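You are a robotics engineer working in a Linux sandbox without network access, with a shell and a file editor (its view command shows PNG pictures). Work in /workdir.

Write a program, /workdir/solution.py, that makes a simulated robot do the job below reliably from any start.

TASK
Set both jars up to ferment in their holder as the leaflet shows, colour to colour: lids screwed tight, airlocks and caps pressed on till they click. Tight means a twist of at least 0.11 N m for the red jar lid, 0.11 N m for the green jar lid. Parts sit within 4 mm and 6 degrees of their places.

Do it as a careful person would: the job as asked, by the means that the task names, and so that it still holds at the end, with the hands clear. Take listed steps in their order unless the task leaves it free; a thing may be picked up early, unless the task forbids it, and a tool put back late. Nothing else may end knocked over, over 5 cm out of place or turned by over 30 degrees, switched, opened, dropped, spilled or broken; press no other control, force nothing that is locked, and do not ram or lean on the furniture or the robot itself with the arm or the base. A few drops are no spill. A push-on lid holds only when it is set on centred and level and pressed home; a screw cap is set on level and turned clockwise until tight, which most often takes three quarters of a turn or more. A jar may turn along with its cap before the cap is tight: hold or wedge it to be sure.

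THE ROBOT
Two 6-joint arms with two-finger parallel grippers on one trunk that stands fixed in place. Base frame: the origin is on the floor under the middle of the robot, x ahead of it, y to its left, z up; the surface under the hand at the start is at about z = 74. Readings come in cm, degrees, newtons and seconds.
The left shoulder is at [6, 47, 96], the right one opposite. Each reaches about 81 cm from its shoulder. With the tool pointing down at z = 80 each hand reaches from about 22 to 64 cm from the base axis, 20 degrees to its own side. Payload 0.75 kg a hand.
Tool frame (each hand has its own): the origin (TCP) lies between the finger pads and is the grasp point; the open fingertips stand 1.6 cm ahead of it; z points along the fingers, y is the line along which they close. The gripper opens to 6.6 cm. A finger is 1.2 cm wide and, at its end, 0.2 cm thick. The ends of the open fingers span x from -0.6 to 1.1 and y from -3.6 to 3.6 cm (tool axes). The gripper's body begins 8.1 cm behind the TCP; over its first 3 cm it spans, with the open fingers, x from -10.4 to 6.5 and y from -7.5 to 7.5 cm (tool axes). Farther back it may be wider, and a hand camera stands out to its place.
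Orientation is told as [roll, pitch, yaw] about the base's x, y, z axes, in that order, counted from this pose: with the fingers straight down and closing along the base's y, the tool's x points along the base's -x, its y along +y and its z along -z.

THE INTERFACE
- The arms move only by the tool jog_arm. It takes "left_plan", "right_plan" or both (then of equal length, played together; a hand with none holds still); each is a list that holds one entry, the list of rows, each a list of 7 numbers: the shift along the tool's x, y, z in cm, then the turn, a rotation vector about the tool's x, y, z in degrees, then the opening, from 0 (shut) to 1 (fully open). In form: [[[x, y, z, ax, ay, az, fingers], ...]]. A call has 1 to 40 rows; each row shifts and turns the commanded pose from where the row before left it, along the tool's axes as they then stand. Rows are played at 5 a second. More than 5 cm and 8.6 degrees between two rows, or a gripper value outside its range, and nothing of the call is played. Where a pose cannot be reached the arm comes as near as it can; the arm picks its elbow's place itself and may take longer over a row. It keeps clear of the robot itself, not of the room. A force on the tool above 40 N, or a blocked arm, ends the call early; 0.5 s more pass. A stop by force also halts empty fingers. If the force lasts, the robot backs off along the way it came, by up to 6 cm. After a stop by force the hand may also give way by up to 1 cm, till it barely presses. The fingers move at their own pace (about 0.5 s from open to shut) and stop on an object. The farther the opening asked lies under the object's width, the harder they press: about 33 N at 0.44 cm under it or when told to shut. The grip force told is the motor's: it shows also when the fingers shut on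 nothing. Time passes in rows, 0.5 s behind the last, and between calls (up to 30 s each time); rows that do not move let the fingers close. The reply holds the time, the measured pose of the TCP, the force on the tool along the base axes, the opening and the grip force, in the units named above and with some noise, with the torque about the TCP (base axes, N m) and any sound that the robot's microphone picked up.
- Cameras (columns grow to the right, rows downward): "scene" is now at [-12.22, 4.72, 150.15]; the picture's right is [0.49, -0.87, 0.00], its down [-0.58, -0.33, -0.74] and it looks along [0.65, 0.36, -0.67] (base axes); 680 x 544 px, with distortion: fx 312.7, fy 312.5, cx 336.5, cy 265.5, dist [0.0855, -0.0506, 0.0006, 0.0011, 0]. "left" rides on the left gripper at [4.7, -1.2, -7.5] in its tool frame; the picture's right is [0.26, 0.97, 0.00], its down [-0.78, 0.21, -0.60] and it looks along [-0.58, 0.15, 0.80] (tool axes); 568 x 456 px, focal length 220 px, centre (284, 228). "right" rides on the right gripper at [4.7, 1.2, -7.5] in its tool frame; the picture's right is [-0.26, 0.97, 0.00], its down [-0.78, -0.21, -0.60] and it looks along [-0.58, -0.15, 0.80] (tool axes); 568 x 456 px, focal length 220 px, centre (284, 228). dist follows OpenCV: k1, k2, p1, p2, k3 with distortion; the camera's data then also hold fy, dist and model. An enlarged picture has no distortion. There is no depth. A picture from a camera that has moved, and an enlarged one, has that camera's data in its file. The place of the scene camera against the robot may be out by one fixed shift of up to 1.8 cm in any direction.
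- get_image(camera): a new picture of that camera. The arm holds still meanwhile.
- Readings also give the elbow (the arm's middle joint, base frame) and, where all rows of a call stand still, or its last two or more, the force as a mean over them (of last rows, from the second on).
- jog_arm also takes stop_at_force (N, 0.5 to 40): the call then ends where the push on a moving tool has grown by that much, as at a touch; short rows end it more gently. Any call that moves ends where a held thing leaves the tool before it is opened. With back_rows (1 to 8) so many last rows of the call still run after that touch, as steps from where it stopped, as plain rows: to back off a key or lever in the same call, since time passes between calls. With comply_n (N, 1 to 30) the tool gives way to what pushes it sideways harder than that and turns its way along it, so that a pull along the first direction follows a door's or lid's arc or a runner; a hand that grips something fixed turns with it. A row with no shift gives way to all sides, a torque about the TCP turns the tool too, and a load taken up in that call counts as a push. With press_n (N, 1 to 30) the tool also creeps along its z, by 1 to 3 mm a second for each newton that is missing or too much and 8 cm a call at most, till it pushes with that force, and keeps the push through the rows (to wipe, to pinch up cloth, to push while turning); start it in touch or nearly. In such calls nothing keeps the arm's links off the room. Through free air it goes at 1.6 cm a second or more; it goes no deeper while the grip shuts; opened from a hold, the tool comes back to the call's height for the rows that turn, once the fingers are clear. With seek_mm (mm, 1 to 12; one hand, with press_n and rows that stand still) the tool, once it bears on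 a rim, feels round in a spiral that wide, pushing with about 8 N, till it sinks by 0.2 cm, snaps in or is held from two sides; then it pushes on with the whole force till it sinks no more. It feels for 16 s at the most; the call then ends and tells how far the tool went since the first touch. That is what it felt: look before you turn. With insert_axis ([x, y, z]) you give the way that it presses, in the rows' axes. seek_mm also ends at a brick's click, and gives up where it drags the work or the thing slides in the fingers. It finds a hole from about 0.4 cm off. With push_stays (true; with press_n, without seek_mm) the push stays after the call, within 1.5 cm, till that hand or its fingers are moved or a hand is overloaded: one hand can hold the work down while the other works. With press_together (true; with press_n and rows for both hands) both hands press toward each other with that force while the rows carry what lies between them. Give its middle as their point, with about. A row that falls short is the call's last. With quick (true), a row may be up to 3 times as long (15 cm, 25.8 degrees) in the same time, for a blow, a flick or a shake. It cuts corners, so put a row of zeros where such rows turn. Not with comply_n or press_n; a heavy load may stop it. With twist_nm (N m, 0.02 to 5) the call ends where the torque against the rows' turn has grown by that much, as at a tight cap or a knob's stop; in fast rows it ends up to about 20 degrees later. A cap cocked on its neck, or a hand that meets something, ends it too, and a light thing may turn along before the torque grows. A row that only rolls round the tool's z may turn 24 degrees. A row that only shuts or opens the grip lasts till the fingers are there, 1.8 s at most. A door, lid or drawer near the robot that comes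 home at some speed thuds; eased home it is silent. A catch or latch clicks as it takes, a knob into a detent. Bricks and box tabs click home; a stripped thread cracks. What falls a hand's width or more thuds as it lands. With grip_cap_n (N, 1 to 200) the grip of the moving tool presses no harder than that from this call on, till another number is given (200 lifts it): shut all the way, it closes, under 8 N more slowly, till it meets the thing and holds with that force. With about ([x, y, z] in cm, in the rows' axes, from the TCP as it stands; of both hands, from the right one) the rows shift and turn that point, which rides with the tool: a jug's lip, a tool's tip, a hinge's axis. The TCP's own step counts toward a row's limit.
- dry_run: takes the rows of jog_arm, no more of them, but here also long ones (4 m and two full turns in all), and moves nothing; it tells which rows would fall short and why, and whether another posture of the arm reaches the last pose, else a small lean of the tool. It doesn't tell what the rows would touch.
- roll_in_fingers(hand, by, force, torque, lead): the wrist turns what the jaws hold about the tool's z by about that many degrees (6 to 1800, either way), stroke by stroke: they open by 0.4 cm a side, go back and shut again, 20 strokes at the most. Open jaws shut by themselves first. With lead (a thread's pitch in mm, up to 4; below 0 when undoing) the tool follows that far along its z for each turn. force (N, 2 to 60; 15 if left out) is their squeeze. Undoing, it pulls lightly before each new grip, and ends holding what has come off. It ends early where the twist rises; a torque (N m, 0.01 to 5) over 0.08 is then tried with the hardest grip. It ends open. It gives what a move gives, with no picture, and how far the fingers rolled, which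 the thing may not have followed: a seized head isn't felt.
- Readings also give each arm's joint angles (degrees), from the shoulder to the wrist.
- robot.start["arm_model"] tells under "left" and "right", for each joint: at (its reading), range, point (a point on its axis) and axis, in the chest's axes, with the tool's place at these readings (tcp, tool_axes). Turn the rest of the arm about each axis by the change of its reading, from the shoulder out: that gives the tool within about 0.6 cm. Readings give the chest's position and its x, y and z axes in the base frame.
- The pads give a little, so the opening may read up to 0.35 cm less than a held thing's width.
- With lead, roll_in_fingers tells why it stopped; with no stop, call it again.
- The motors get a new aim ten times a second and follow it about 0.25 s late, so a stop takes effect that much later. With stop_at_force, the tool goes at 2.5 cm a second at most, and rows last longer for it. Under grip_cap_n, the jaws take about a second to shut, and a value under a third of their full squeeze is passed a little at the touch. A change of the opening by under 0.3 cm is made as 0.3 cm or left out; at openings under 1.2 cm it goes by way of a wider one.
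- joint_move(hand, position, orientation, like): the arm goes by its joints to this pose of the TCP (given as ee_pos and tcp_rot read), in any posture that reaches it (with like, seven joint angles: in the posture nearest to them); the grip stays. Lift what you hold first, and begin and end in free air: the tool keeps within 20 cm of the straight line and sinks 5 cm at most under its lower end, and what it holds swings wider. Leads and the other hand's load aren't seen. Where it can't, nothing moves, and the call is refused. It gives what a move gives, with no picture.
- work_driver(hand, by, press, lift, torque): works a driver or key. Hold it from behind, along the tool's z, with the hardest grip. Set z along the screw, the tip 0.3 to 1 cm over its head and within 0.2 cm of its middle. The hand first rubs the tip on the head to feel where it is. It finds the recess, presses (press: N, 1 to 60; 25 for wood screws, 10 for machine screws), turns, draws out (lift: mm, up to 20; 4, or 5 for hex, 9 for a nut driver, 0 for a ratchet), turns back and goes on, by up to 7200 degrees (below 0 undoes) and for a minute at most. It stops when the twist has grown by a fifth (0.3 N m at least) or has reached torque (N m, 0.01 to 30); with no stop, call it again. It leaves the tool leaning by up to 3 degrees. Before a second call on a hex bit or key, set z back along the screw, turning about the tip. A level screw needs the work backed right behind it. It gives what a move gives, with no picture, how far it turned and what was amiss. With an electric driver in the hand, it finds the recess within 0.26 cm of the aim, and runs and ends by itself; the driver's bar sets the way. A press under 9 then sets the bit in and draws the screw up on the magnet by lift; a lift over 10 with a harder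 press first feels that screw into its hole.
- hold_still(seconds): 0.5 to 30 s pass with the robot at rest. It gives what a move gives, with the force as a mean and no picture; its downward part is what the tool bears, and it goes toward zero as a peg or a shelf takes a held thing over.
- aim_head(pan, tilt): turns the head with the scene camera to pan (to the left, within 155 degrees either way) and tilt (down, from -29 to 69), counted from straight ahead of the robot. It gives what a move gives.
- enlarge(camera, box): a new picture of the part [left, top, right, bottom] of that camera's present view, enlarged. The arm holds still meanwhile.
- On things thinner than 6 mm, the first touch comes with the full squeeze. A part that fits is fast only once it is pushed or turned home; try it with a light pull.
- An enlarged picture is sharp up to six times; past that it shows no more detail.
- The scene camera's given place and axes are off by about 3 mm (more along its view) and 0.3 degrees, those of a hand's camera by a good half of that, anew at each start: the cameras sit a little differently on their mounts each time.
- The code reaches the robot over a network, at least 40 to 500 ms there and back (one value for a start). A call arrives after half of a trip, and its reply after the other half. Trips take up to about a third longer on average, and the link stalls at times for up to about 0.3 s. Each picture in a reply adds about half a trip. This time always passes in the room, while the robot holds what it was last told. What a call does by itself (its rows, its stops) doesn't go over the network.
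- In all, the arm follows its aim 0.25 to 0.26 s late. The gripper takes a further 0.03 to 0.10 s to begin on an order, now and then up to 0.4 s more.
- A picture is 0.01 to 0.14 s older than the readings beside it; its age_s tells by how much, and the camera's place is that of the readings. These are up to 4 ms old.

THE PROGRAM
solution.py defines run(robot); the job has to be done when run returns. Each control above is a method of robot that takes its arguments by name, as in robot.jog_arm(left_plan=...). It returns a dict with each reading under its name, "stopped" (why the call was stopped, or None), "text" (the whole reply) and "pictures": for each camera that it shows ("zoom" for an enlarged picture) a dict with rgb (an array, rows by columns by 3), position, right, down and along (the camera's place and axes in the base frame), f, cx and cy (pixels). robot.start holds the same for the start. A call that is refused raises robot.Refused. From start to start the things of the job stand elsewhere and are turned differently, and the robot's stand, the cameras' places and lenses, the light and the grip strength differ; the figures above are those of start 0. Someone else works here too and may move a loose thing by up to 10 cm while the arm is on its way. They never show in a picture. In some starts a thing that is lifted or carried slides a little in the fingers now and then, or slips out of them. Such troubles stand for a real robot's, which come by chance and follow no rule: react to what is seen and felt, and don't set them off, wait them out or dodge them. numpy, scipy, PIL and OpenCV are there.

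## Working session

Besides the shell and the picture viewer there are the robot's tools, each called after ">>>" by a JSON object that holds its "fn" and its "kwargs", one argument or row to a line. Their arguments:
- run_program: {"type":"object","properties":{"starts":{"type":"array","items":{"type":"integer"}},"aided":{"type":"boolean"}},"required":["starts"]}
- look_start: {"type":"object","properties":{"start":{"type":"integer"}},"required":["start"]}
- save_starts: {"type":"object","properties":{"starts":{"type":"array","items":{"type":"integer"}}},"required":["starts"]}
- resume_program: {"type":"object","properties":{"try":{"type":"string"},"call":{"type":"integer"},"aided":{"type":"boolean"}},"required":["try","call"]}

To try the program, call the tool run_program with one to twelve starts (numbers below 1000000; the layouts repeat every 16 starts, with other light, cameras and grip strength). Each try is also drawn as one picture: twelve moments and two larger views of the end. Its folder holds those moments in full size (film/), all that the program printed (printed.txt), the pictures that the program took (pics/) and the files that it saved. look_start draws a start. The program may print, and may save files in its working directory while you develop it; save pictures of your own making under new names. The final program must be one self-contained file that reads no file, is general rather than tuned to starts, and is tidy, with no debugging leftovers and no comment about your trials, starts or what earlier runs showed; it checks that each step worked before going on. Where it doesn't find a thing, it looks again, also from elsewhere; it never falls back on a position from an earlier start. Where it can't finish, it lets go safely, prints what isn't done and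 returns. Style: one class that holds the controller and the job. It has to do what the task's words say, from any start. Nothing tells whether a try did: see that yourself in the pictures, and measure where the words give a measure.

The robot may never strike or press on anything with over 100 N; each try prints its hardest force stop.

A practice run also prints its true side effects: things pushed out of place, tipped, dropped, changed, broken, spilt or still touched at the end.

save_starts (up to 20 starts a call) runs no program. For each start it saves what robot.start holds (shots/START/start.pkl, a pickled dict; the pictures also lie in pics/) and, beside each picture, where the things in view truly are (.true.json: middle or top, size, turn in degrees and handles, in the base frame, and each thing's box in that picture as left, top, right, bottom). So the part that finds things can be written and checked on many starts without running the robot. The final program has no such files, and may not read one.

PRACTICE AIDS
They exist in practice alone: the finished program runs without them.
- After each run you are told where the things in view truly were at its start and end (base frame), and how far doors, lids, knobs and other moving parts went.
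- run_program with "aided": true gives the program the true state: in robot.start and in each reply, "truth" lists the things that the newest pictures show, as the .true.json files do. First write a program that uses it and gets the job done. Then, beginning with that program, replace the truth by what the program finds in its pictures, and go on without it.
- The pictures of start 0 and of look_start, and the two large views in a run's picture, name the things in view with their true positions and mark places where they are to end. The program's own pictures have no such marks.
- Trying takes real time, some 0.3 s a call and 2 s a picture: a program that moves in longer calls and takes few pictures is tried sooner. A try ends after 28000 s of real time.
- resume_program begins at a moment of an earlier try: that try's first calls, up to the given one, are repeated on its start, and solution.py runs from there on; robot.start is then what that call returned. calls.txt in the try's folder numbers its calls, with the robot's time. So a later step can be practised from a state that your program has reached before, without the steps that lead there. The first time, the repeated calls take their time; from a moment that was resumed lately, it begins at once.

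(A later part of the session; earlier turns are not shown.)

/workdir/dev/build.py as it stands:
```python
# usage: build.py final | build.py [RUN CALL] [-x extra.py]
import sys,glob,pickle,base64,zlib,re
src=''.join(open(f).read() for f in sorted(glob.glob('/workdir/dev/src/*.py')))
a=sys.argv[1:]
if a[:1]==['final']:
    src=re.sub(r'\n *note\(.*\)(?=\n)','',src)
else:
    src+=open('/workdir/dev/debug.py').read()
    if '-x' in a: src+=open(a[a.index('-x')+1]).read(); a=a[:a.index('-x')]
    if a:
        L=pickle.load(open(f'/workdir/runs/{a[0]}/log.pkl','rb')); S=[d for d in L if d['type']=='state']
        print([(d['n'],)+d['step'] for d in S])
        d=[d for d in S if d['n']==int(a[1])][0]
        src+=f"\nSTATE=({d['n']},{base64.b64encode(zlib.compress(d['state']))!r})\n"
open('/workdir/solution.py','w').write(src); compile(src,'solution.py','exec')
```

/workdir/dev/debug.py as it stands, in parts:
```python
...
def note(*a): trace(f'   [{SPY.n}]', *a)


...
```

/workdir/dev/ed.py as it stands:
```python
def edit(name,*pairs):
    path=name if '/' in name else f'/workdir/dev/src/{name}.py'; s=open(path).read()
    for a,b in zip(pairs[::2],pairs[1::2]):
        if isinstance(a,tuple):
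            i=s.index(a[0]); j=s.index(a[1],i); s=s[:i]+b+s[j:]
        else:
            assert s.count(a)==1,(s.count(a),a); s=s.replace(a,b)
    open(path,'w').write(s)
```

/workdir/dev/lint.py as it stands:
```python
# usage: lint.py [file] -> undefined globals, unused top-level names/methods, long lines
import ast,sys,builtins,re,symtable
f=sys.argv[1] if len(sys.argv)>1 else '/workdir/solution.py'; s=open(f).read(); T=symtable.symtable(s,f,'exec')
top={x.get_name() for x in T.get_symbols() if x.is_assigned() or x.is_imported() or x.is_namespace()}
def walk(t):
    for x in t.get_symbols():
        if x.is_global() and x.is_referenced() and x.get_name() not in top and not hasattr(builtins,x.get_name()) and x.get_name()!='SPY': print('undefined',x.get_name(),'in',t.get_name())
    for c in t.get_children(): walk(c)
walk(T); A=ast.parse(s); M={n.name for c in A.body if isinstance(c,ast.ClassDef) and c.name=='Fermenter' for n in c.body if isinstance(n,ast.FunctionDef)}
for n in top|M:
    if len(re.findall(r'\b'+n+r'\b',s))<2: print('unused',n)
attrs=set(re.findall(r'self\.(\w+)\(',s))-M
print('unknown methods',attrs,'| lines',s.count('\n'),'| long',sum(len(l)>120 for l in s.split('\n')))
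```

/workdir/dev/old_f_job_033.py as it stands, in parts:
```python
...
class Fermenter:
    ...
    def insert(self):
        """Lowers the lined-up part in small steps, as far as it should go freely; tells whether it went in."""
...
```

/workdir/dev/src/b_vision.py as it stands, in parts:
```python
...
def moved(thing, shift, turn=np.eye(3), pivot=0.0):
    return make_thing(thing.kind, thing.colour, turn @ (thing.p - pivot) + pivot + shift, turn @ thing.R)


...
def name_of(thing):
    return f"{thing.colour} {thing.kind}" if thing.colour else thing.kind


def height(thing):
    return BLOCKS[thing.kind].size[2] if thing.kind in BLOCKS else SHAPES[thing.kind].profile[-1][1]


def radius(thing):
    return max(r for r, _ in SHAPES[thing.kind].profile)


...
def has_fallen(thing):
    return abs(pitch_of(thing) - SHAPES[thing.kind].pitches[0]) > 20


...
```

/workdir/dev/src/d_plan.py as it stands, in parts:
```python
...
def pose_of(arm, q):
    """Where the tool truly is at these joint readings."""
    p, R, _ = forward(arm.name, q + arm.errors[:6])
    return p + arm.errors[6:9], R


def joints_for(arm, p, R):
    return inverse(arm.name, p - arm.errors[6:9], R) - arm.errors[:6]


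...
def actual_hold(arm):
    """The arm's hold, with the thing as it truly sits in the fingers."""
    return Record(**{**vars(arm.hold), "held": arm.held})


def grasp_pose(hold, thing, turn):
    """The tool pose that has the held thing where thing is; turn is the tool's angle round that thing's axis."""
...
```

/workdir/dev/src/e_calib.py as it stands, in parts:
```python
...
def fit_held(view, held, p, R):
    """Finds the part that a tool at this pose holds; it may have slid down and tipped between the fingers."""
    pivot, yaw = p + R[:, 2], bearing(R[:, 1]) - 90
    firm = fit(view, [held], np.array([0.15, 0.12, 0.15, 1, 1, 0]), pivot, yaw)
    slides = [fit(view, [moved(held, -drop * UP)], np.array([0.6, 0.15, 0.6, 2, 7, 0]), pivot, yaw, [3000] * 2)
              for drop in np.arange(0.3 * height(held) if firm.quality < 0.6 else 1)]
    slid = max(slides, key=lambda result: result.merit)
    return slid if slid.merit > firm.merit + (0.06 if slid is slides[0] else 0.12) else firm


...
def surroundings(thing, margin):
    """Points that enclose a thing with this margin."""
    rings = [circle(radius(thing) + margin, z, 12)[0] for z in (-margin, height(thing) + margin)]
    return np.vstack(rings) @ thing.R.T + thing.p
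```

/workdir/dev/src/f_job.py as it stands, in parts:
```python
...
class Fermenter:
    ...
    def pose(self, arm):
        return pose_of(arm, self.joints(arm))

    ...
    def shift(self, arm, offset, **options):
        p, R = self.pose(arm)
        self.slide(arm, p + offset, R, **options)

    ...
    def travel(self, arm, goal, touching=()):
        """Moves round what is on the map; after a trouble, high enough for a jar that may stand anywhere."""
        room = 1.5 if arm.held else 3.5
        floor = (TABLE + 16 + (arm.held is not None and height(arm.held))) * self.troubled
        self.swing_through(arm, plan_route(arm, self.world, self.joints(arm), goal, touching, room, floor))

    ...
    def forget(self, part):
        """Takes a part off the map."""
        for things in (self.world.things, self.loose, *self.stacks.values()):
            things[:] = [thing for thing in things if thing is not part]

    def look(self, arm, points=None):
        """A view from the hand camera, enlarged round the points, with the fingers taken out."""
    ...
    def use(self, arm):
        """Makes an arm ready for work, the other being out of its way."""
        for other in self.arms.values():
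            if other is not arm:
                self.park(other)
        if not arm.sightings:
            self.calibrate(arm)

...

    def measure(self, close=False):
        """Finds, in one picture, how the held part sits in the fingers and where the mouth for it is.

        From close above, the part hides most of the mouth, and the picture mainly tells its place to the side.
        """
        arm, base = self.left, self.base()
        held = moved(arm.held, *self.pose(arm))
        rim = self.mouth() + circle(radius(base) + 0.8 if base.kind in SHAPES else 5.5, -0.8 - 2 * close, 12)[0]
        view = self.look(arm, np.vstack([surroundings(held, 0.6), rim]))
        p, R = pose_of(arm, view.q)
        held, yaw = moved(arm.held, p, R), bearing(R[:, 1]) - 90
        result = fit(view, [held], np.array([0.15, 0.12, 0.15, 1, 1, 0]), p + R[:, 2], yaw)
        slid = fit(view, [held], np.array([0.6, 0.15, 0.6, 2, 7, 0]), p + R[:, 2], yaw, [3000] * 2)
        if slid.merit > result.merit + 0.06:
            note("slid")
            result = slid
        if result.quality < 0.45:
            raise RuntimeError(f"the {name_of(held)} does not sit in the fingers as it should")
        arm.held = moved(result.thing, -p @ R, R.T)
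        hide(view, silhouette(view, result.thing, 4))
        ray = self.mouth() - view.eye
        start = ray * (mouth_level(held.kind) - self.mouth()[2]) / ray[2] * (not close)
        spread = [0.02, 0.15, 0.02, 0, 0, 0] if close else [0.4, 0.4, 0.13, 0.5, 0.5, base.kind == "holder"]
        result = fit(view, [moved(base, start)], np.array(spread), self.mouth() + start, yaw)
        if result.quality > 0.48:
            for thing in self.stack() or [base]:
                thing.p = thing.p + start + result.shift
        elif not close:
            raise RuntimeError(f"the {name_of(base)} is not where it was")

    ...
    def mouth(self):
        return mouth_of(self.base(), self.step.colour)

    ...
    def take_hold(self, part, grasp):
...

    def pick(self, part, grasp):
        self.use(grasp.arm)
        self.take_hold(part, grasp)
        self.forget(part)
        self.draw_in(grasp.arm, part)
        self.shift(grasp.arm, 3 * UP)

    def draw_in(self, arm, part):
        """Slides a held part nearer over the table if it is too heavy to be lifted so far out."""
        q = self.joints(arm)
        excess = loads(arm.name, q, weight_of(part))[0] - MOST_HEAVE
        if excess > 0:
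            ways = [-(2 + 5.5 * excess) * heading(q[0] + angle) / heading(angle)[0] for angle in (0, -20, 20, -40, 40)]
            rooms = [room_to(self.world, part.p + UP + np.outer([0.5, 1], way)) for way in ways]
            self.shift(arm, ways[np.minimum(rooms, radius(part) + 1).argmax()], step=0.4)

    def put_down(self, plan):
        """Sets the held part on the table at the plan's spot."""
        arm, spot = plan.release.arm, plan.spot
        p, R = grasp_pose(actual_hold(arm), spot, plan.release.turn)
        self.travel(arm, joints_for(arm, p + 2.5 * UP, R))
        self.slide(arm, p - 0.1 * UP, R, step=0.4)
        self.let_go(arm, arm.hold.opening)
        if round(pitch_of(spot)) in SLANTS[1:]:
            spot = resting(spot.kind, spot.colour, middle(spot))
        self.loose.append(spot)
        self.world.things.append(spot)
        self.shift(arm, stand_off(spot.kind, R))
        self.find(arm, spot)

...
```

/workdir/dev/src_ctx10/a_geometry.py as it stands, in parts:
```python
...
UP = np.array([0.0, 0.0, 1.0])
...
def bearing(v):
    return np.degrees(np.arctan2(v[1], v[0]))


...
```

```bash
cd /workdir/dev; python3 - <<'E'
import sys; sys.path.insert(0,'/workdir/dev')
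from ed import edit
edit('e_calib','''              for drop in np.arange(0.3 * height(held) if firm.quality < 0.6 else 1)]
    slid = max(slides, key=lambda result: result.merit)
    return slid if slid.merit > firm.merit + (0.06 if slid is slides[0] else 0.12) else firm
''','''              for drop in np.arange(0.3 * np.ptp(surroundings(held, 0)[:, 2]))]
    slid = max(slides, key=lambda result: result.merit)
    if slid.merit > firm.merit + 0.06:
        note("slid", slid.thing.p - held.p)
        return slid
    return firm
''')
edit('f_job',('''        held, yaw = moved(arm.held, p, R), bearing''','''        if result.quality < 0.45:'''),'''        result = fit_held(view, moved(arm.held, p, R), p, R)
''','''self.mouth() + start, yaw)''','''self.mouth() + start, bearing(R[:, 1]) - 90)''',
'''    def measure(self, close=False):''','''    def regard(self, arm):
        """Looks whether the held part has slid in the fingers, and notes how it sits now; returns how far it slid."""
        view = self.look(arm, surroundings(moved(arm.held, *self.pose(arm)), 3))
        p, R = pose_of(arm, view.q)
        held = moved(arm.held, p, R)
        result = fit_held(view, held, p, R)
        slide = np.linalg.norm(result.thing.p - held.p)
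        if result.quality < 0.6 or slide < 0.4:
            return 0.0
        arm.held = moved(result.thing, -p @ R, R.T)
        return slide

    def measure(self, close=False):''',('''    def pick(self, part, grasp):''','''    def draw_in('''),'''    def pick(self, part, grasp):
        """Lifts a part off the table; a jar that slides through the fingers is put back before it falls."""
        arm = grasp.arm
        self.use(arm)
        self.take_hold(part, grasp)
        self.forget(part)
        self.draw_in(arm, part)
        self.shift(arm, 3 * UP)
        if part.kind == "jar" and not has_fallen(part) and self.regard(arm) > 1.5:
            self.put_down(Record(release=grasp, spot=part))
            raise RuntimeError(f"the {name_of(part)} slid in the fingers")

''','''            self.shift(arm, ways[np.minimum(rooms, radius(part) + 1).argmax()], step=0.4)
''','''            way = ways[np.minimum(rooms, radius(part) + 1).argmax()]
            self.shift(arm, way, step=0.4)
            part.p = part.p + way
''','''        self.travel(arm, joints_for(arm, p + 2.5 * UP, R))
        self.slide(arm, p - 0.1 * UP, R, step=0.4)
''','''        self.travel(arm, joints_for(arm, p + 2.5 * UP, R))
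        if self.regard(arm):
            p, R = grasp_pose(actual_hold(arm), spot, plan.release.turn)
        self.slide(arm, p - 0.1 * UP, R, step=0.4)
''')
E
python3 build.py; python3 lint.py; sed -n '/def measure/,/def check/p' src/f_job.py
```

```text
unused DROPS
unused RANDOM
unknown methods set() | lines 2004 | long 17
    def measure(self, close=False):
        """Finds, in one picture, how the held part sits in the fingers and where the mouth for it is.

        From close above, the part hides most of the mouth, and the picture mainly tells its place to the side.
        """
        arm, base = self.left, self.base()
        held = moved(arm.held, *self.pose(arm))
        rim = self.mouth() + circle(radius(base) + 0.8 if base.kind in SHAPES else 5.5, -0.8 - 2 * close, 12)[0]
        view = self.look(arm, np.vstack([surroundings(held, 0.6), rim]))
        p, R = pose_of(arm, view.q)
        result = fit_held(view, moved(arm.held, p, R), p, R)
        if result.quality < 0.45:
            raise RuntimeError(f"the {name_of(held)} does not sit in the fingers as it should")
        arm.held = moved(result.thing, -p @ R, R.T)
        hide(view, silhouette(view, result.thing, 4))
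        ray = self.mouth() - view.eye
        start = ray * (mouth_level(held.kind) - self.mouth()[2]) / ray[2] * (not close)
        spread = [0.02, 0.15, 0.02, 0, 0, 0] if close else [0.4, 0.4, 0.13, 0.5, 0.5, base.kind == "holder"]
        result = fit(view, [moved(base, start)], np.array(spread), self.mouth() + start, bearing(R[:, 1]) - 90)
        if result.quality > 0.48:
            for thing in self.stack() or [base]:
                thing.p = thing.p + start + result.shift
        elif not close:
            raise RuntimeError(f"the {name_of(base)} is not where it was")

    def check(self):
```

>>> {"fn": "run_program", "kwargs": {
  "starts": [70,71,72,73,74,75,76,77,78,79,80,81],
  "aided": true
}}

```text
start 70: the program ran to its end; ended at 1267 s after 701 calls; force stops 0; side effects: none; picture: runs/045_start70/film.png
truly, at the start (base frame, cm): jar holder middle [45.6, 7.6, 75.5], turned 96.0 degrees; beet jar middle [41.9, 29.3, 79.7], turned -156.0 degrees; glass weight middle [29.2, 1.8, 75.4], turned -146.0 degrees; airlock float middle [33.6, 21.6, 75.6], turned -173.0 degrees; bean jar middle [55.9, 40.7, 79.7], turned 161.0 degrees; glass weight middle [41.3, 41.7, 75.4], turned -45.0 degrees; airlock float middle [35.0, -16.2, 75.6], turned -97.0 degrees; red jar lid middle [28.4, 29.6, 75.4], turned -167.0 degrees; red airlock middle [24.9, 19.7, 75.6], turned -63.0 degrees; red airlock cap middle [27.4, -8.8, 74.6], turned -89.0 degrees; green jar lid middle [27.9, 42.9, 75.4], turned 113.0 degrees; green airlock middle [22.9, -20.5, 75.6], turned 67.0 degrees; green airlock cap middle [26.4, 9.3, 74.6], turned -47.0 degrees; drying block middle [48.0, -12.5, 75.0], turned -90.0 degrees
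truly, at the end (base frame, cm): jar holder middle [45.3, 7.8, 75.5], turned 95.0 degrees; beet jar middle [45.8, 2.3, 80.5], turned -49.0 degrees; glass weight middle [45.9, 2.3, 84.4], turned -72.0 degrees; airlock float middle [45.9, 2.3, 90.8], turned -122.0 degrees; bean jar middle [44.7, 13.2, 80.5], turned 37.0 degrees; glass weight middle [44.7, 13.3, 84.4], turned -115.0 degrees; airlock float middle [44.8, 13.2, 90.8], turned -72.0 degrees; red jar lid middle [45.8, 2.3, 86.5], turned -173.0 degrees; red airlock middle [45.8, 2.3, 89.8], turned 149.0 degrees; red airlock cap middle [45.8, 2.3, 93.1], turned -40.0 degrees; green jar lid middle [44.7, 13.2, 86.5], turned -108.0 degrees; green airlock middle [44.7, 13.2, 89.8], turned 121.0 degrees; green airlock cap middle [44.7, 13.2, 93.1], turned 30.0 degrees; lock peg middle [26.5, 61.0, 76.1], turned -90.0 degrees; hub nut middle [26.5, 53.0, 74.8], turned 0.0 degrees; square slider middle [36.0, 51.5, 75.5], turned -96.0 degrees
Trouble: the green jar slid in the fingers
Both jars are set up.

start 71: the program ran to its end; ended at 1449 s after 760 calls; force stops 0; side effects: none; picture: runs/045_start71/film.png
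truly, at the start (base frame, cm): jar holder middle [51.6, 16.8, 75.5], turned -169.0 degrees; beet jar middle [49.0, 31.8, 79.7], turned 171.0 degrees; glass weight middle [58.2, 30.9, 75.4], turned -4.0 degrees; airlock float middle [46.0, -5.9, 75.6], turned -87.0 degrees; bean jar middle [57.9, 44.5, 79.7], turned 29.0 degrees; glass weight middle [47.0, 41.6, 75.4], turned -146.0 degrees; airlock float middle [50.2, -12.6, 75.6], turned -169.0 degrees; red jar lid middle [38.7, 51.9, 75.4], turned 55.0 degrees; red airlock middle [37.0, 30.3, 75.6], turned -10.0 degrees; red airlock cap middle [33.8, -12.6, 74.6], turned -8.0 degrees; green jar lid middle [34.3, 38.8, 75.4], turned -39.0 degrees; green airlock middle [64.4, -8.4, 75.6], turned 74.0 degrees; green airlock cap middle [33.4, 10.8, 74.6], turned 14.0 degrees; drying block middle [58.0, -2.5, 75.0], turned -90.0 degrees
truly, at the end (base frame, cm): jar holder middle [51.5, 17.2, 75.5], turned -169.0 degrees; beet jar middle [56.8, 18.3, 80.5], turned 26.0 degrees; glass weight middle [56.8, 18.3, 84.4], turned -139.0 degrees; airlock float middle [56.9, 18.2, 90.8], turned -64.0 degrees; bean jar middle [46.0, 16.2, 80.5], turned -117.0 degrees; glass weight middle [45.9, 16.2, 84.4], turned 43.0 degrees; red jar lid middle [56.8, 18.3, 86.5], turned 7.0 degrees; red airlock middle [56.8, 18.3, 89.8], turned 132.0 degrees; red airlock cap middle [56.8, 18.3, 93.1], turned 26.0 degrees; green jar lid middle [46.0, 16.2, 86.5], turned -75.0 degrees; green airlock middle [46.0, 16.2, 89.8], turned 160.0 degrees; green airlock cap middle [46.0, 16.2, 93.1], turned -13.0 degrees; hub nut middle [36.5, 63.0, 74.8], turned 0.0 degrees; lock peg middle [36.5, 71.0, 76.1], turned -90.0 degrees; square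 slider middle [46.0, 61.5, 75.5], turned -96.0 degrees; square slider middle [46.0, 69.5, 75.5], turned -86.0 degrees
Both jars are set up.

start 72: the program ran to its end; ended at 1363 s after 794 calls; force stops 0; side effects: none; picture: runs/045_start72/film.png
truly, at the start (base frame, cm): jar holder middle [52.7, 12.7, 75.5], turned 102.0 degrees; beet jar middle [57.0, 29.9, 79.7], turned 93.0 degrees; glass weight middle [46.6, 35.7, 75.4], turned 86.0 degrees; airlock float middle [55.9, -25.4, 75.6], turned -110.0 degrees; bean jar middle [38.8, 10.7, 79.7], turned -105.0 degrees; glass weight middle [47.9, 43.0, 75.4], turned -51.0 degrees; airlock float middle [37.0, -22.8, 75.6], turned 109.0 degrees; red jar lid middle [39.1, 21.9, 75.4], turned 134.0 degrees; red airlock middle [58.5, -3.3, 75.6], turned -18.0 degrees; red airlock cap middle [44.5, -3.3, 74.6], turned -63.0 degrees; green jar lid middle [34.7, 34.8, 75.4], turned -51.0 degrees; green airlock middle [40.1, -17.5, 75.6], turned -2.0 degrees; green airlock cap middle [36.7, -4.4, 74.6], turned 10.0 degrees; drying block middle [58.0, -12.5, 75.0], turned -90.0 degrees
truly, at the end (base frame, cm): jar holder middle [52.7, 12.8, 75.5], turned 103.0 degrees; beet jar middle [53.9, 7.3, 80.5], turned -130.0 degrees; glass weight middle [53.8, 7.3, 84.4], turned -102.0 degrees; bean jar middle [51.5, 18.2, 80.5], turned -166.0 degrees; glass weight middle [51.5, 18.2, 84.4], turned -139.0 degrees; airlock float middle [51.3, 18.2, 90.8], turned 120.0 degrees; red jar lid middle [53.9, 7.3, 86.5], turned 163.0 degrees; red airlock middle [53.9, 7.3, 89.8], turned -173.0 degrees; red airlock cap middle [53.9, 7.3, 93.1], turned -51.0 degrees; green jar lid middle [51.5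, 18.2, 86.5], turned 99.0 degrees; green airlock middle [51.5, 18.2, 89.8], turned 97.0 degrees; green airlock cap middle [51.5, 18.2, 93.1], turned 37.0 degrees; lock peg middle [36.5, 61.0, 76.1], turned -90.0 degrees; hub nut middle [36.5, 53.0, 74.8], turned 0.0 degrees; square slider middle [46.0, 51.5, 75.5], turned -96.0 degrees; square slider middle [46.0, 59.5, 75.5], turned -86.0 degrees
Both jars are set up.

start 73: the program ran to its end; ended at 1714 s after 943 calls; force stops 0; side effects: none; picture: runs/045_start73/film.png
truly, at the start (base frame, cm): jar holder middle [58.4, 13.6, 75.5], turned -1.0 degrees; beet jar middle [42.0, 22.9, 79.7], turned 91.0 degrees; glass weight middle [43.4, -3.7, 75.4], turned 10.0 degrees; airlock float middle [55.7, -23.3, 75.6], turned -86.0 degrees; bean jar middle [60.2, 36.1, 79.7], turned 138.0 degrees; glass weight middle [49.9, 32.5, 75.4], turned -154.0 degrees; airlock float middle [39.4, -14.1, 75.6], turned 87.0 degrees; red jar lid middle [56.0, 24.2, 75.4], turned -103.0 degrees; red airlock middle [64.0, -3.1, 75.6], turned -24.0 degrees; red airlock cap middle [49.0, -10.5, 74.6], turned 43.0 degrees; green jar lid middle [39.7, 34.5, 75.4], turned 151.0 degrees; green airlock middle [49.8, -22.7, 75.6], turned 76.0 degrees; green airlock cap middle [40.8, -25.4, 74.6], turned 159.0 degrees; drying block middle [63.0, -17.5, 75.0], turned -90.0 degrees
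truly, at the end (base frame, cm): jar holder middle [58.2, 13.8, 75.5], turned -2.0 degrees; beet jar middle [52.6, 14.0, 80.5], turned -52.0 degrees; glass weight middle [63.8, 13.7, 84.4], turned -78.0 degrees; bean jar middle [63.7, 13.7, 80.5], turned -4.0 degrees; glass weight middle [52.5, 13.9, 84.4], turned 52.0 degrees; airlock float middle [63.7, 13.7, 90.8], turned 118.0 degrees; red jar lid middle [52.6, 14.0, 86.5], turned -31.0 degrees; red airlock middle [52.6, 14.0, 89.8], turned -135.0 degrees; red airlock cap middle [52.6, 14.0, 93.1], turned 71.0 degrees; green jar lid middle [63.7, 13.7, 86.5], turned 115.0 degrees; green airlock middle [63.7, 13.7, 89.8], turned 111.0 degrees; green airlock cap middle [63.7, 13.7, 93.1], turned -145.0 degrees; lock peg middle [41.5, 56.0, 76.1], turned -90.0 degrees; hub nut middle [41.5, 48.0, 74.8], turned 0.0 degrees; pop lid middle [42.0, 67.5, 75.5], turned 0.0 degrees; square slider middle [51.0, 54.5, 75.5], turned -86.0 degrees
Both jars are set up.

start 74: the program ran to its end; ended at 1378 s after 756 calls; force stops 0; side effects: none; picture: runs/045_start74/film.png
truly, at the start (base frame, cm): jar holder middle [44.1, 8.1, 75.5], turned -98.0 degrees; beet jar middle [37.0, 38.3, 79.7], turned -177.0 degrees; glass weight middle [29.4, 24.4, 75.4], turned 85.0 degrees; airlock float middle [29.9, 2.4, 75.6], turned -82.0 degrees; bean jar middle [59.5, 40.1, 79.7], turned -156.0 degrees; glass weight middle [25.9, 42.7, 75.4], turned -22.0 degrees; airlock float middle [33.7, -13.4, 75.6], turned 140.0 degrees; red jar lid middle [48.3, 26.9, 75.4], turned 146.0 degrees; red airlock middle [54.2, -14.5, 75.6], turned 165.0 degrees; red airlock cap middle [25.4, -14.7, 74.6],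 turned 122.0 degrees; green jar lid middle [30.0, 14.4, 75.4], turned 90.0 degrees; green airlock middle [47.0, -21.1, 75.6], turned 139.0 degrees; green airlock cap middle [63.4, -16.8, 74.6], turned 94.0 degrees; drying block middle [48.0, -12.5, 75.0], turned -90.0 degrees; leaflet middle [65.9, 10.0, 87.3], turned -90.0 degrees; square slider middle [36.0, 51.5, 75.5], turned -96.0 degrees
truly, at the end (base frame, cm): jar holder middle [44.0, 8.2, 75.5], turned -98.0 degrees; beet jar middle [44.7, 13.7, 80.5], turned -2.0 degrees; glass weight middle [43.4, 2.7, 84.4], turned -116.0 degrees; airlock float middle [43.4, 2.8, 90.8], turned -109.0 degrees; bean jar middle [43.3, 2.7, 80.5], turned 51.0 degrees; glass weight middle [44.6, 13.6, 84.4], turned -71.0 degrees; airlock float middle [44.6, 13.7, 90.8], turned 165.0 degrees; red jar lid middle [44.7, 13.7, 86.5], turned -109.0 degrees; red airlock middle [44.7, 13.7, 89.8], turned 4.0 degrees; red airlock cap middle [44.7, 13.7, 93.1], turned -164.0 degrees; green jar lid middle [43.3, 2.7, 86.5], turned -144.0 degrees; green airlock middle [43.3, 2.7, 89.8], turned 175.0 degrees; green airlock cap middle [43.3, 2.7, 93.1], turned 113.0 degrees; lock peg middle [26.5, 61.0, 76.1], turned -90.0 degrees; hub nut middle [26.5, 53.0, 74.8], turned 0.0 degrees; square slider middle [36.0, 51.5, 75.5], turned -96.0 degrees
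Trouble: the left arm was stopped: stopped in row 6 (left hand): the held thing left the tool; the commanded pose is now the measured one
Trouble: the left arm was stopped: stopped in row 19 (left hand): the held thing left the tool; the commanded pose is now the measured one
Both jars are set up.

start 75: the program ran to its end; ended at 1421 s after 699 calls; force stops 0; side effects: none; picture: runs/045_start75/film.png
truly, at the start (base frame, cm): jar holder middle [47.5, 12.0, 75.5], turned -104.0 degrees; beet jar middle [53.7, 29.6, 79.7], turned 94.0 degrees; glass weight middle [29.0, 23.4, 75.4], turned 6.0 degrees; airlock float middle [40.0, -4.3, 75.6], turned -55.0 degrees; bean jar middle [42.5, 32.6, 79.7], turned -171.0 degrees; glass weight middle [33.5, 31.3, 75.4], turned -103.0 degrees; airlock float middle [33.2, 0.5, 75.6], turned 159.0 degrees; red jar lid middle [67.1, 35.7, 75.4], turned -138.0 degrees; red airlock middle [39.5, -18.2, 75.6], turned 40.0 degrees; red airlock cap middle [27.9, 7.2, 74.6], turned -6.0 degrees; green jar lid middle [38.3, 41.6, 75.4], turned -119.0 degrees; green airlock middle [61.9, -21.7, 75.7], turned 90.0 degrees; green airlock cap middle [32.8, -6.1, 74.6], turned 82.0 degrees; leaflet middle [73.1, 6.5, 87.3], turned -88.0 degrees; drying block middle [53.5, -11.5, 75.0], turned -86.0 degrees; square slider middle [41.0, 51.5, 75.5], turned -96.0 degrees
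truly, at the end (base frame, cm): jar holder middle [47.3, 12.2, 75.5], turned -104.0 degrees; beet jar middle [48.6, 17.6, 80.5], turned -25.0 degrees; glass weight middle [45.9, 6.9, 84.4], turned -32.0 degrees; airlock float middle [45.9, 7.0, 90.8], turned -57.0 degrees; bean jar middle [45.9, 6.9, 80.5], turned 11.0 degrees; glass weight middle [48.4, 17.5, 84.4], turned -128.0 degrees; airlock float middle [48.6, 17.5, 90.8], turned -162.0 degrees; red jar lid middle [48.6, 17.6, 86.5], turned -73.0 degrees; red airlock middle [48.6, 17.6, 89.8], turned 113.0 degrees; red airlock cap middle [48.6, 17.6, 93.1], turned 65.0 degrees; green jar lid middle [45.9, 6.9, 86.5], turned -172.0 degrees; green airlock middle [45.9, 6.9, 89.8], turned 147.0 degrees; green airlock cap middle [45.9, 6.9, 93.1], turned 100.0 degrees; lock peg middle [31.5, 61.0, 76.1], turned -90.0 degrees; hub nut middle [31.5, 53.0, 74.8], turned 0.0 degrees; square slider middle [41.0, 51.5, 75.5], turned -96.0 degrees
Both jars are set up.

start 76: the program ran to its end; ended at 1357 s after 718 calls; force stops 0; side effects: none; picture: runs/045_start76/film.png
truly, at the start (base frame, cm): jar holder middle [45.2, 9.3, 75.5], turned -75.0 degrees; beet jar middle [44.5, 30.5, 79.7], turned 102.0 degrees; glass weight middle [36.7, 42.1, 75.4], turned 115.0 degrees; airlock float middle [30.3, -16.0, 75.6], turned -61.0 degrees; bean jar middle [53.8, 26.7, 79.7], turned -104.0 degrees; glass weight middle [33.9, 31.3, 75.4], turned -9.0 degrees; airlock float middle [34.8, -12.5, 75.6], turned 142.0 degrees; red jar lid middle [31.8, 4.9, 75.4], turned -27.0 degrees; red airlock middle [35.7, -6.2, 75.6], turned 12.0 degrees; red airlock cap middle [63.7, -17.6, 74.6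], turned 83.0 degrees; green jar lid middle [31.3, 14.9, 75.4], turned 143.0 degrees; green airlock middle [41.4, -18.8, 75.6], turned -58.0 degrees; green airlock cap middle [56.7, 2.3, 74.6], turned -95.0 degrees; drying block middle [53.0, -12.5, 75.0], turned -90.0 degrees
truly, at the end (base frame, cm): jar holder middle [45.1, 9.8, 75.5], turned -75.0 degrees; beet jar middle [43.6, 15.2, 80.5], turned -156.0 degrees; glass weight middle [43.5, 15.2, 84.4], turned 152.0 degrees; airlock float middle [43.5, 15.2, 90.8], turned -27.0 degrees; bean jar middle [46.5, 4.6, 80.5], turned 22.0 degrees; glass weight middle [46.4, 4.6, 84.4], turned 133.0 degrees; airlock float middle [46.5, 4.6, 90.8], turned 160.0 degrees; red jar lid middle [43.6, 15.2, 86.5], turned -79.0 degrees; red airlock middle [43.6, 15.2, 89.8], turned -139.0 degrees; red airlock cap middle [43.6, 15.2, 93.1], turned 90.0 degrees; green jar lid middle [46.5, 4.6, 86.5], turned 158.0 degrees; green airlock middle [46.5, 4.6, 89.8], turned 3.0 degrees; green airlock cap middle [46.5, 4.6, 93.1], turned -114.0 degrees; lock peg middle [31.5, 61.0, 76.1], turned -90.0 degrees; hub nut middle [31.5, 53.0, 74.8], turned 0.0 degrees; square slider middle [41.0, 51.5, 75.5], turned -96.0 degrees
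Trouble: the green airlock is not where it was
Both jars are set up.

start 77: the program ran to its end; ended at 1326 s after 751 calls; force stops 0; side effects: none; picture: runs/045_start77/film.png
truly, at the start (base frame, cm): jar holder middle [51.1, 7.7, 75.5], turned -87.0 degrees; beet jar middle [59.5, 27.9, 79.7], turned -83.0 degrees; glass weight middle [48.7, 26.1, 75.4], turned -82.0 degrees; airlock float middle [63.5, 18.0, 75.6], turned -171.0 degrees; bean jar middle [62.9, 41.5, 79.7], turned 157.0 degrees; glass weight middle [33.9, 40.0, 75.4], turned -34.0 degrees; airlock float middle [38.5, 0.3, 75.6], turned 106.0 degrees; red jar lid middle [36.7, 24.0, 75.4], turned 59.0 degrees; red airlock middle [49.5, -9.1, 75.6], turned 70.0 degrees; red airlock cap middle [38.6, -9.3, 74.6], turned -180.0 degrees; green jar lid middle [49.1, 38.8, 75.4], turned 23.0 degrees; green airlock middle [51.8, -24.4, 75.6], turned -54.0 degrees; green airlock cap middle [37.6, -19.1, 74.6], turned 143.0 degrees; drying block middle [58.0, -12.5, 75.0], turned -90.0 degrees
truly, at the end (base frame, cm): jar holder middle [51.0, 7.9, 75.5], turned -87.0 degrees; beet jar middle [50.6, 13.4, 80.5], turned 168.0 degrees; glass weight middle [51.2, 2.4, 84.4], turned 125.0 degrees; airlock float middle [51.3, 2.5, 90.8], turned -172.0 degrees; bean jar middle [51.2, 2.5, 80.5], turned 26.0 degrees; glass weight middle [50.6, 13.5, 84.4], turned 127.0 degrees; airlock float middle [50.6, 13.2, 90.8], turned 128.0 degrees; red jar lid middle [50.6, 13.4, 86.5], turned 76.0 degrees; red airlock middle [50.6, 13.4, 89.8], turned 94.0 degrees; red airlock cap middle [50.6, 13.4, 93.1], turned -157.0 degrees; green jar lid middle [51.2, 2.5, 86.5], turned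 7.0 degrees; green airlock middle [51.2, 2.5, 89.8], turned 153.0 degrees; green airlock cap middle [51.2, 2.5, 93.1], turned 140.0 degrees; lock peg middle [36.5, 61.0, 76.1], turned -90.0 degrees; hub nut middle [36.5, 53.0, 74.8], turned 0.0 degrees; square slider middle [46.0, 51.5, 75.5], turned -96.0 degrees
Trouble: the green airlock is not where it was
Both jars are set up.

start 78: the program ran to its end; ended at 1250 s after 705 calls; force stops 0; side effects: none; picture: runs/045_start78/film.png
truly, at the start (base frame, cm): jar holder middle [46.3, 9.6, 75.5], turned -84.0 degrees; beet jar middle [46.2, 35.2, 79.7], turned -55.0 degrees; glass weight middle [29.8, 2.4, 75.4], turned -62.0 degrees; airlock float middle [34.6, -17.1, 75.6], turned -18.0 degrees; bean jar middle [64.6, 40.5, 79.7], turned 22.0 degrees; glass weight middle [36.3, 32.2, 75.4], turned 82.0 degrees; airlock float middle [32.0, -6.2, 75.6], turned 125.0 degrees; red jar lid middle [30.2, 43.7, 75.4], turned -103.0 degrees; red airlock middle [50.6, -22.1, 75.6], turned 119.0 degrees; red airlock cap middle [31.2, -11.8, 74.6], turned -173.0 degrees; green jar lid middle [43.7, 26.2, 75.4], turned 179.0 degrees; green airlock middle [42.4, -7.9, 75.6], turned 166.0 degrees; green airlock cap middle [31.7, 16.8, 74.6], turned -156.0 degrees; drying block middle [53.0, -12.5, 75.0], turned -90.0 degrees
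truly, at the end (base frame, cm): jar holder middle [46.3, 9.6, 75.5], turned -84.0 degrees; beet jar middle [45.7, 15.1, 80.5], turned 69.0 degrees; glass weight middle [46.6, 4.1, 84.4], turned 161.0 degrees; airlock float middle [45.8, 15.2, 90.8], turned 9.0 degrees; bean jar middle [46.8, 4.2, 80.5], turned -126.0 degrees; glass weight middle [45.6, 15.1, 84.4], turned 144.0 degrees; airlock float middle [46.7, 4.3, 90.8], turned 143.0 degrees; red jar lid middle [45.7, 15.1, 86.5], turned 101.0 degrees; red airlock middle [45.7, 15.1, 89.8], turned -176.0 degrees; red airlock cap middle [45.7, 15.1, 93.1], turned -145.0 degrees; green jar lid middle [46.8, 4.2, 86.5], turned -77.0 degrees; green airlock middle [46.8, 4.2, 89.8], turned 151.0 degrees; green airlock cap middle [46.8, 4.2, 93.1], turned 152.0 degrees; lock peg middle [31.5, 61.0, 76.1], turned -90.0 degrees; hub nut middle [31.5, 53.0, 74.8], turned 0.0 degrees; square slider middle [41.0, 51.5, 75.5], turned -96.0 degrees
Trouble: the red jar is not where it was
Both jars are set up.

start 79: the program ran to its end; ended at 1137 s after 656 calls; force stops 0; side effects: none; picture: runs/045_start79/film.png
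truly, at the start (base frame, cm): jar holder middle [51.7, 10.9, 75.5], turned 148.0 degrees; beet jar middle [50.9, 32.0, 79.7], turned -123.0 degrees; glass weight middle [33.3, 45.1, 75.4], turned -51.0 degrees; airlock float middle [38.8, -14.9, 75.6], turned -52.0 degrees; bean jar middle [74.7, 43.2, 79.7], turned 153.0 degrees; glass weight middle [58.6, 41.0, 75.4], turned -120.0 degrees; airlock float middle [38.8, -9.1, 75.6], turned -129.0 degrees; red jar lid middle [37.3, 31.9, 75.4], turned 11.0 degrees; red airlock middle [62.5, 29.7, 75.6], turned 92.0 degrees; red airlock cap middle [34.2, 10.3, 74.6], turned 154.0 degrees; green jar lid middle [41.1, 47.3, 75.4], turned 7.0 degrees; green airlock middle [48.1, -7.1, 75.6], turned -62.0 degrees; green airlock cap middle [46.6, -16.9, 74.6], turned 90.0 degrees; drying block middle [58.0, -7.5, 75.0], turned -90.0 degrees
truly, at the end (base frame, cm): jar holder middle [51.6, 10.9, 75.5], turned 147.0 degrees; beet jar middle [56.2, 8.0, 80.5], turned 83.0 degrees; glass weight middle [46.8, 13.8, 84.4], turned -101.0 degrees; airlock float middle [46.8, 13.9, 90.8], turned -29.0 degrees; bean jar middle [46.9, 13.9, 80.5], turned 6.0 degrees; glass weight middle [56.1, 8.0, 84.4], turned 74.0 degrees; airlock float middle [56.2, 8.0, 90.8], turned -92.0 degrees; red jar lid middle [56.2, 8.0, 86.5], turned 172.0 degrees; red airlock middle [56.2, 8.0, 89.8], turned 87.0 degrees; red airlock cap middle [56.2, 8.0, 93.1], turned -149.0 degrees; green jar lid middle [46.9, 13.9, 86.5], turned 134.0 degrees; green airlock middle [46.9, 13.9, 89.8], turned 174.0 degrees; green airlock cap middle [46.9, 13.9, 93.1], turned 126.0 degrees; hub nut middle [36.5, 58.0, 74.8], turned 0.0 degrees; lock peg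 middle [36.5, 66.0, 76.1], turned -90.0 degrees; square slider middle [46.0, 56.5, 75.5], turned -96.0 degrees
Both jars are set up.

start 80: the program ran to its end; ended at 1472 s after 710 calls; force stops 0; side effects: none; picture: runs/045_start80/film.png
truly, at the start (base frame, cm): jar holder middle [44.5, 27.3, 75.5], turned -4.0 degrees; beet jar middle [51.8, 39.1, 79.7], turned -13.0 degrees; glass weight middle [32.9, 43.2, 75.4], turned 143.0 degrees; airlock float middle [38.7, 13.2, 75.6], turned 77.0 degrees; bean jar middle [56.4, 54.3, 79.7], turned 40.0 degrees; glass weight middle [40.5, 46.8, 75.4], turned 112.0 degrees; airlock float middle [49.3, 4.3, 75.6], turned -167.0 degrees; red jar lid middle [51.3, 11.2, 75.4], turned -27.0 degrees; red airlock middle [42.4, -5.7, 75.6], turned -78.0 degrees; red airlock cap middle [28.0, 31.7, 74.6], turned 139.0 degrees; green jar lid middle [46.5, 55.3, 75.4], turned 165.0 degrees; green airlock middle [26.2, 18.7, 75.6], turned 67.0 degrees; green airlock cap middle [30.4, 5.5, 74.6], turned 119.0 degrees; drying block middle [40.1, 2.3, 75.0], turned -71.0 degrees; square slider middle [41.0, 66.5, 75.5], turned -96.0 degrees; hub nut middle [31.5, 68.0, 74.8], turned 0.0 degrees
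truly, at the end (base frame, cm): jar holder middle [44.3, 27.5, 75.5], turned -4.0 degrees; beet jar middle [38.8, 27.9, 80.5], turned 161.0 degrees; glass weight middle [38.8, 27.8, 84.4], turned -118.0 degrees; airlock float middle [38.7, 27.9, 90.8], turned 50.0 degrees; bean jar middle [49.7, 27.2, 80.5], turned -132.0 degrees; glass weight middle [49.6, 27.2, 84.4], turned -87.0 degrees; airlock float middle [49.6, 27.3, 90.8], turned -148.0 degrees; red jar lid middle [38.8, 27.9, 86.5], turned 18.0 degrees; red airlock middle [38.8, 27.9, 89.8], turned 103.0 degrees; red airlock cap middle [38.8, 27.9, 93.1], turned -160.0 degrees; green jar lid middle [49.7, 27.2, 86.5], turned 147.0 degrees; green airlock middle [49.7, 27.2, 89.8], turned 130.0 degrees; green airlock cap middle [49.7, 27.2, 93.1], turned 174.0 degrees; hub nut middle [31.5, 68.0, 74.8], turned 0.0 degrees; square slider middle [41.0, 66.5, 75.5], turned -96.0 degrees; lock peg middle [31.5, 76.0, 76.1], turned -90.0 degrees
Trouble: the green cap is not where it was
Both jars are set up.

start 81: the program ran to its end; ended at 1256 s after 708 calls; force stops 0; side effects: none; picture: runs/045_start81/film.png
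truly, at the start (base frame, cm): jar holder middle [55.6, 6.2, 75.5], turned 3.0 degrees; beet jar middle [60.5, 46.4, 79.7], turned -37.0 degrees; glass weight middle [64.1, 33.9, 75.4], turned 110.0 degrees; airlock float middle [53.7, 15.5, 75.6], turned 106.0 degrees; bean jar middle [43.4, 38.8, 79.7], turned 8.0 degrees; glass weight middle [45.1, 16.3, 75.4], turned 154.0 degrees; airlock float middle [40.1, -16.4, 75.6], turned -61.0 degrees; red jar lid middle [45.2, 27.7, 75.4], turned 169.0 degrees; red airlock middle [34.2, 14.7, 75.6], turned 159.0 degrees; red airlock cap middle [56.0, -16.4, 74.6], turned -140.0 degrees; green jar lid middle [62.1, 22.2, 75.4], turned -3.0 degrees; green airlock middle [56.8, -4.6, 75.6], turned -96.0 degrees; green airlock cap middle [47.5, -6.9, 74.6], turned -36.0 degrees; drying block middle [63.0, -7.5, 75.0], turned -90.0 degrees
truly, at the end (base frame, cm): jar holder middle [55.5, 6.3, 75.5], turned 3.0 degrees; beet jar middle [50.0, 6.1, 80.5], turned -6.0 degrees; glass weight middle [60.9, 6.4, 84.4], turned 79.0 degrees; airlock float middle [61.1, 6.4, 90.8], turned 163.0 degrees; bean jar middle [60.9, 6.5, 80.5], turned 27.0 degrees; glass weight middle [49.9, 6.0, 84.4], turned -100.0 degrees; airlock float middle [50.0, 6.0, 90.8], turned -42.0 degrees; red jar lid middle [50.0, 6.1, 86.5], turned 101.0 degrees; red airlock middle [50.0, 6.1, 89.8], turned 110.0 degrees; red airlock cap middle [50.0, 6.1, 93.1], turned -77.0 degrees; green jar lid middle [60.9, 6.5, 86.5], turned 151.0 degrees; green airlock middle [60.9, 6.5, 89.8], turned 138.0 degrees; green airlock cap middle [60.9, 6.5, 93.1], turned -23.0 degrees; hub nut middle [41.5, 58.0, 74.8], turned 0.0 degrees; lock peg middle [41.5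, 66.0, 76.1], turned -90.0 degrees; square slider middle [51.0, 56.5, 75.5], turned -96.0 degrees
Both jars are set up.
```

```bash
cd /workdir; ls; wc -l dev/src/*.py solution.py; ls runs | tail -30
```

```text
dev
pics
runs
shots
solution.py
start0
trace.txt
   115 dev/src/a_geometry.py
   345 dev/src/b_vision.py
   245 dev/src/c_survey.py
   386 dev/src/d_plan.py
    83 dev/src/e_calib.py
   720 dev/src/f_job.py
  2004 solution.py
  3898 total
040_start52
041_start49
041_start50
041_start52
042_start50
042_start53
042_start55
043_start56
043_start57
043_start58
043_start59
043_start60
043_start61
043_start62
043_start63
044_start64
044_start65
044_start69
045_start70
045_start71
045_start72
045_start73
045_start74
045_start75
045_start76
045_start77
045_start78
045_start79
045_start80
045_start81
```

```bash
cd /workdir/dev; python3 verify.py $(cd ../runs; ls -d 045_*) 2>&1 | tail -80
```

```text
045_start70: snaps 4 thuds 0 slid 2 lineups 12 fmax 17
045_start71: snaps 4 thuds 0 slid 0 lineups 17 fmax 19
045_start72: snaps 4 thuds 0 slid 0 lineups 15 fmax 20
045_start73: snaps 4 thuds 0 slid 2 lineups 23 fmax 21
045_start74: snaps 4 thuds 1 slid 0 lineups 12 fmax 17
045_start75: snaps 4 thuds 0 slid 0 lineups 13 fmax 19
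045_start76: snaps 4 thuds 0 slid 0 lineups 13 fmax 21
045_start77: snaps 4 thuds 0 slid 0 lineups 15 fmax 22
045_start78: snaps 4 thuds 0 slid 0 lineups 13 fmax 20
045_start79: snaps 4 thuds 0 slid 1 lineups 12 fmax 20
045_start80: snaps 4 thuds 0 slid 0 lineups 15 fmax 21
045_start81: snaps 4 thuds 0 slid 1 lineups 14 fmax 20
```

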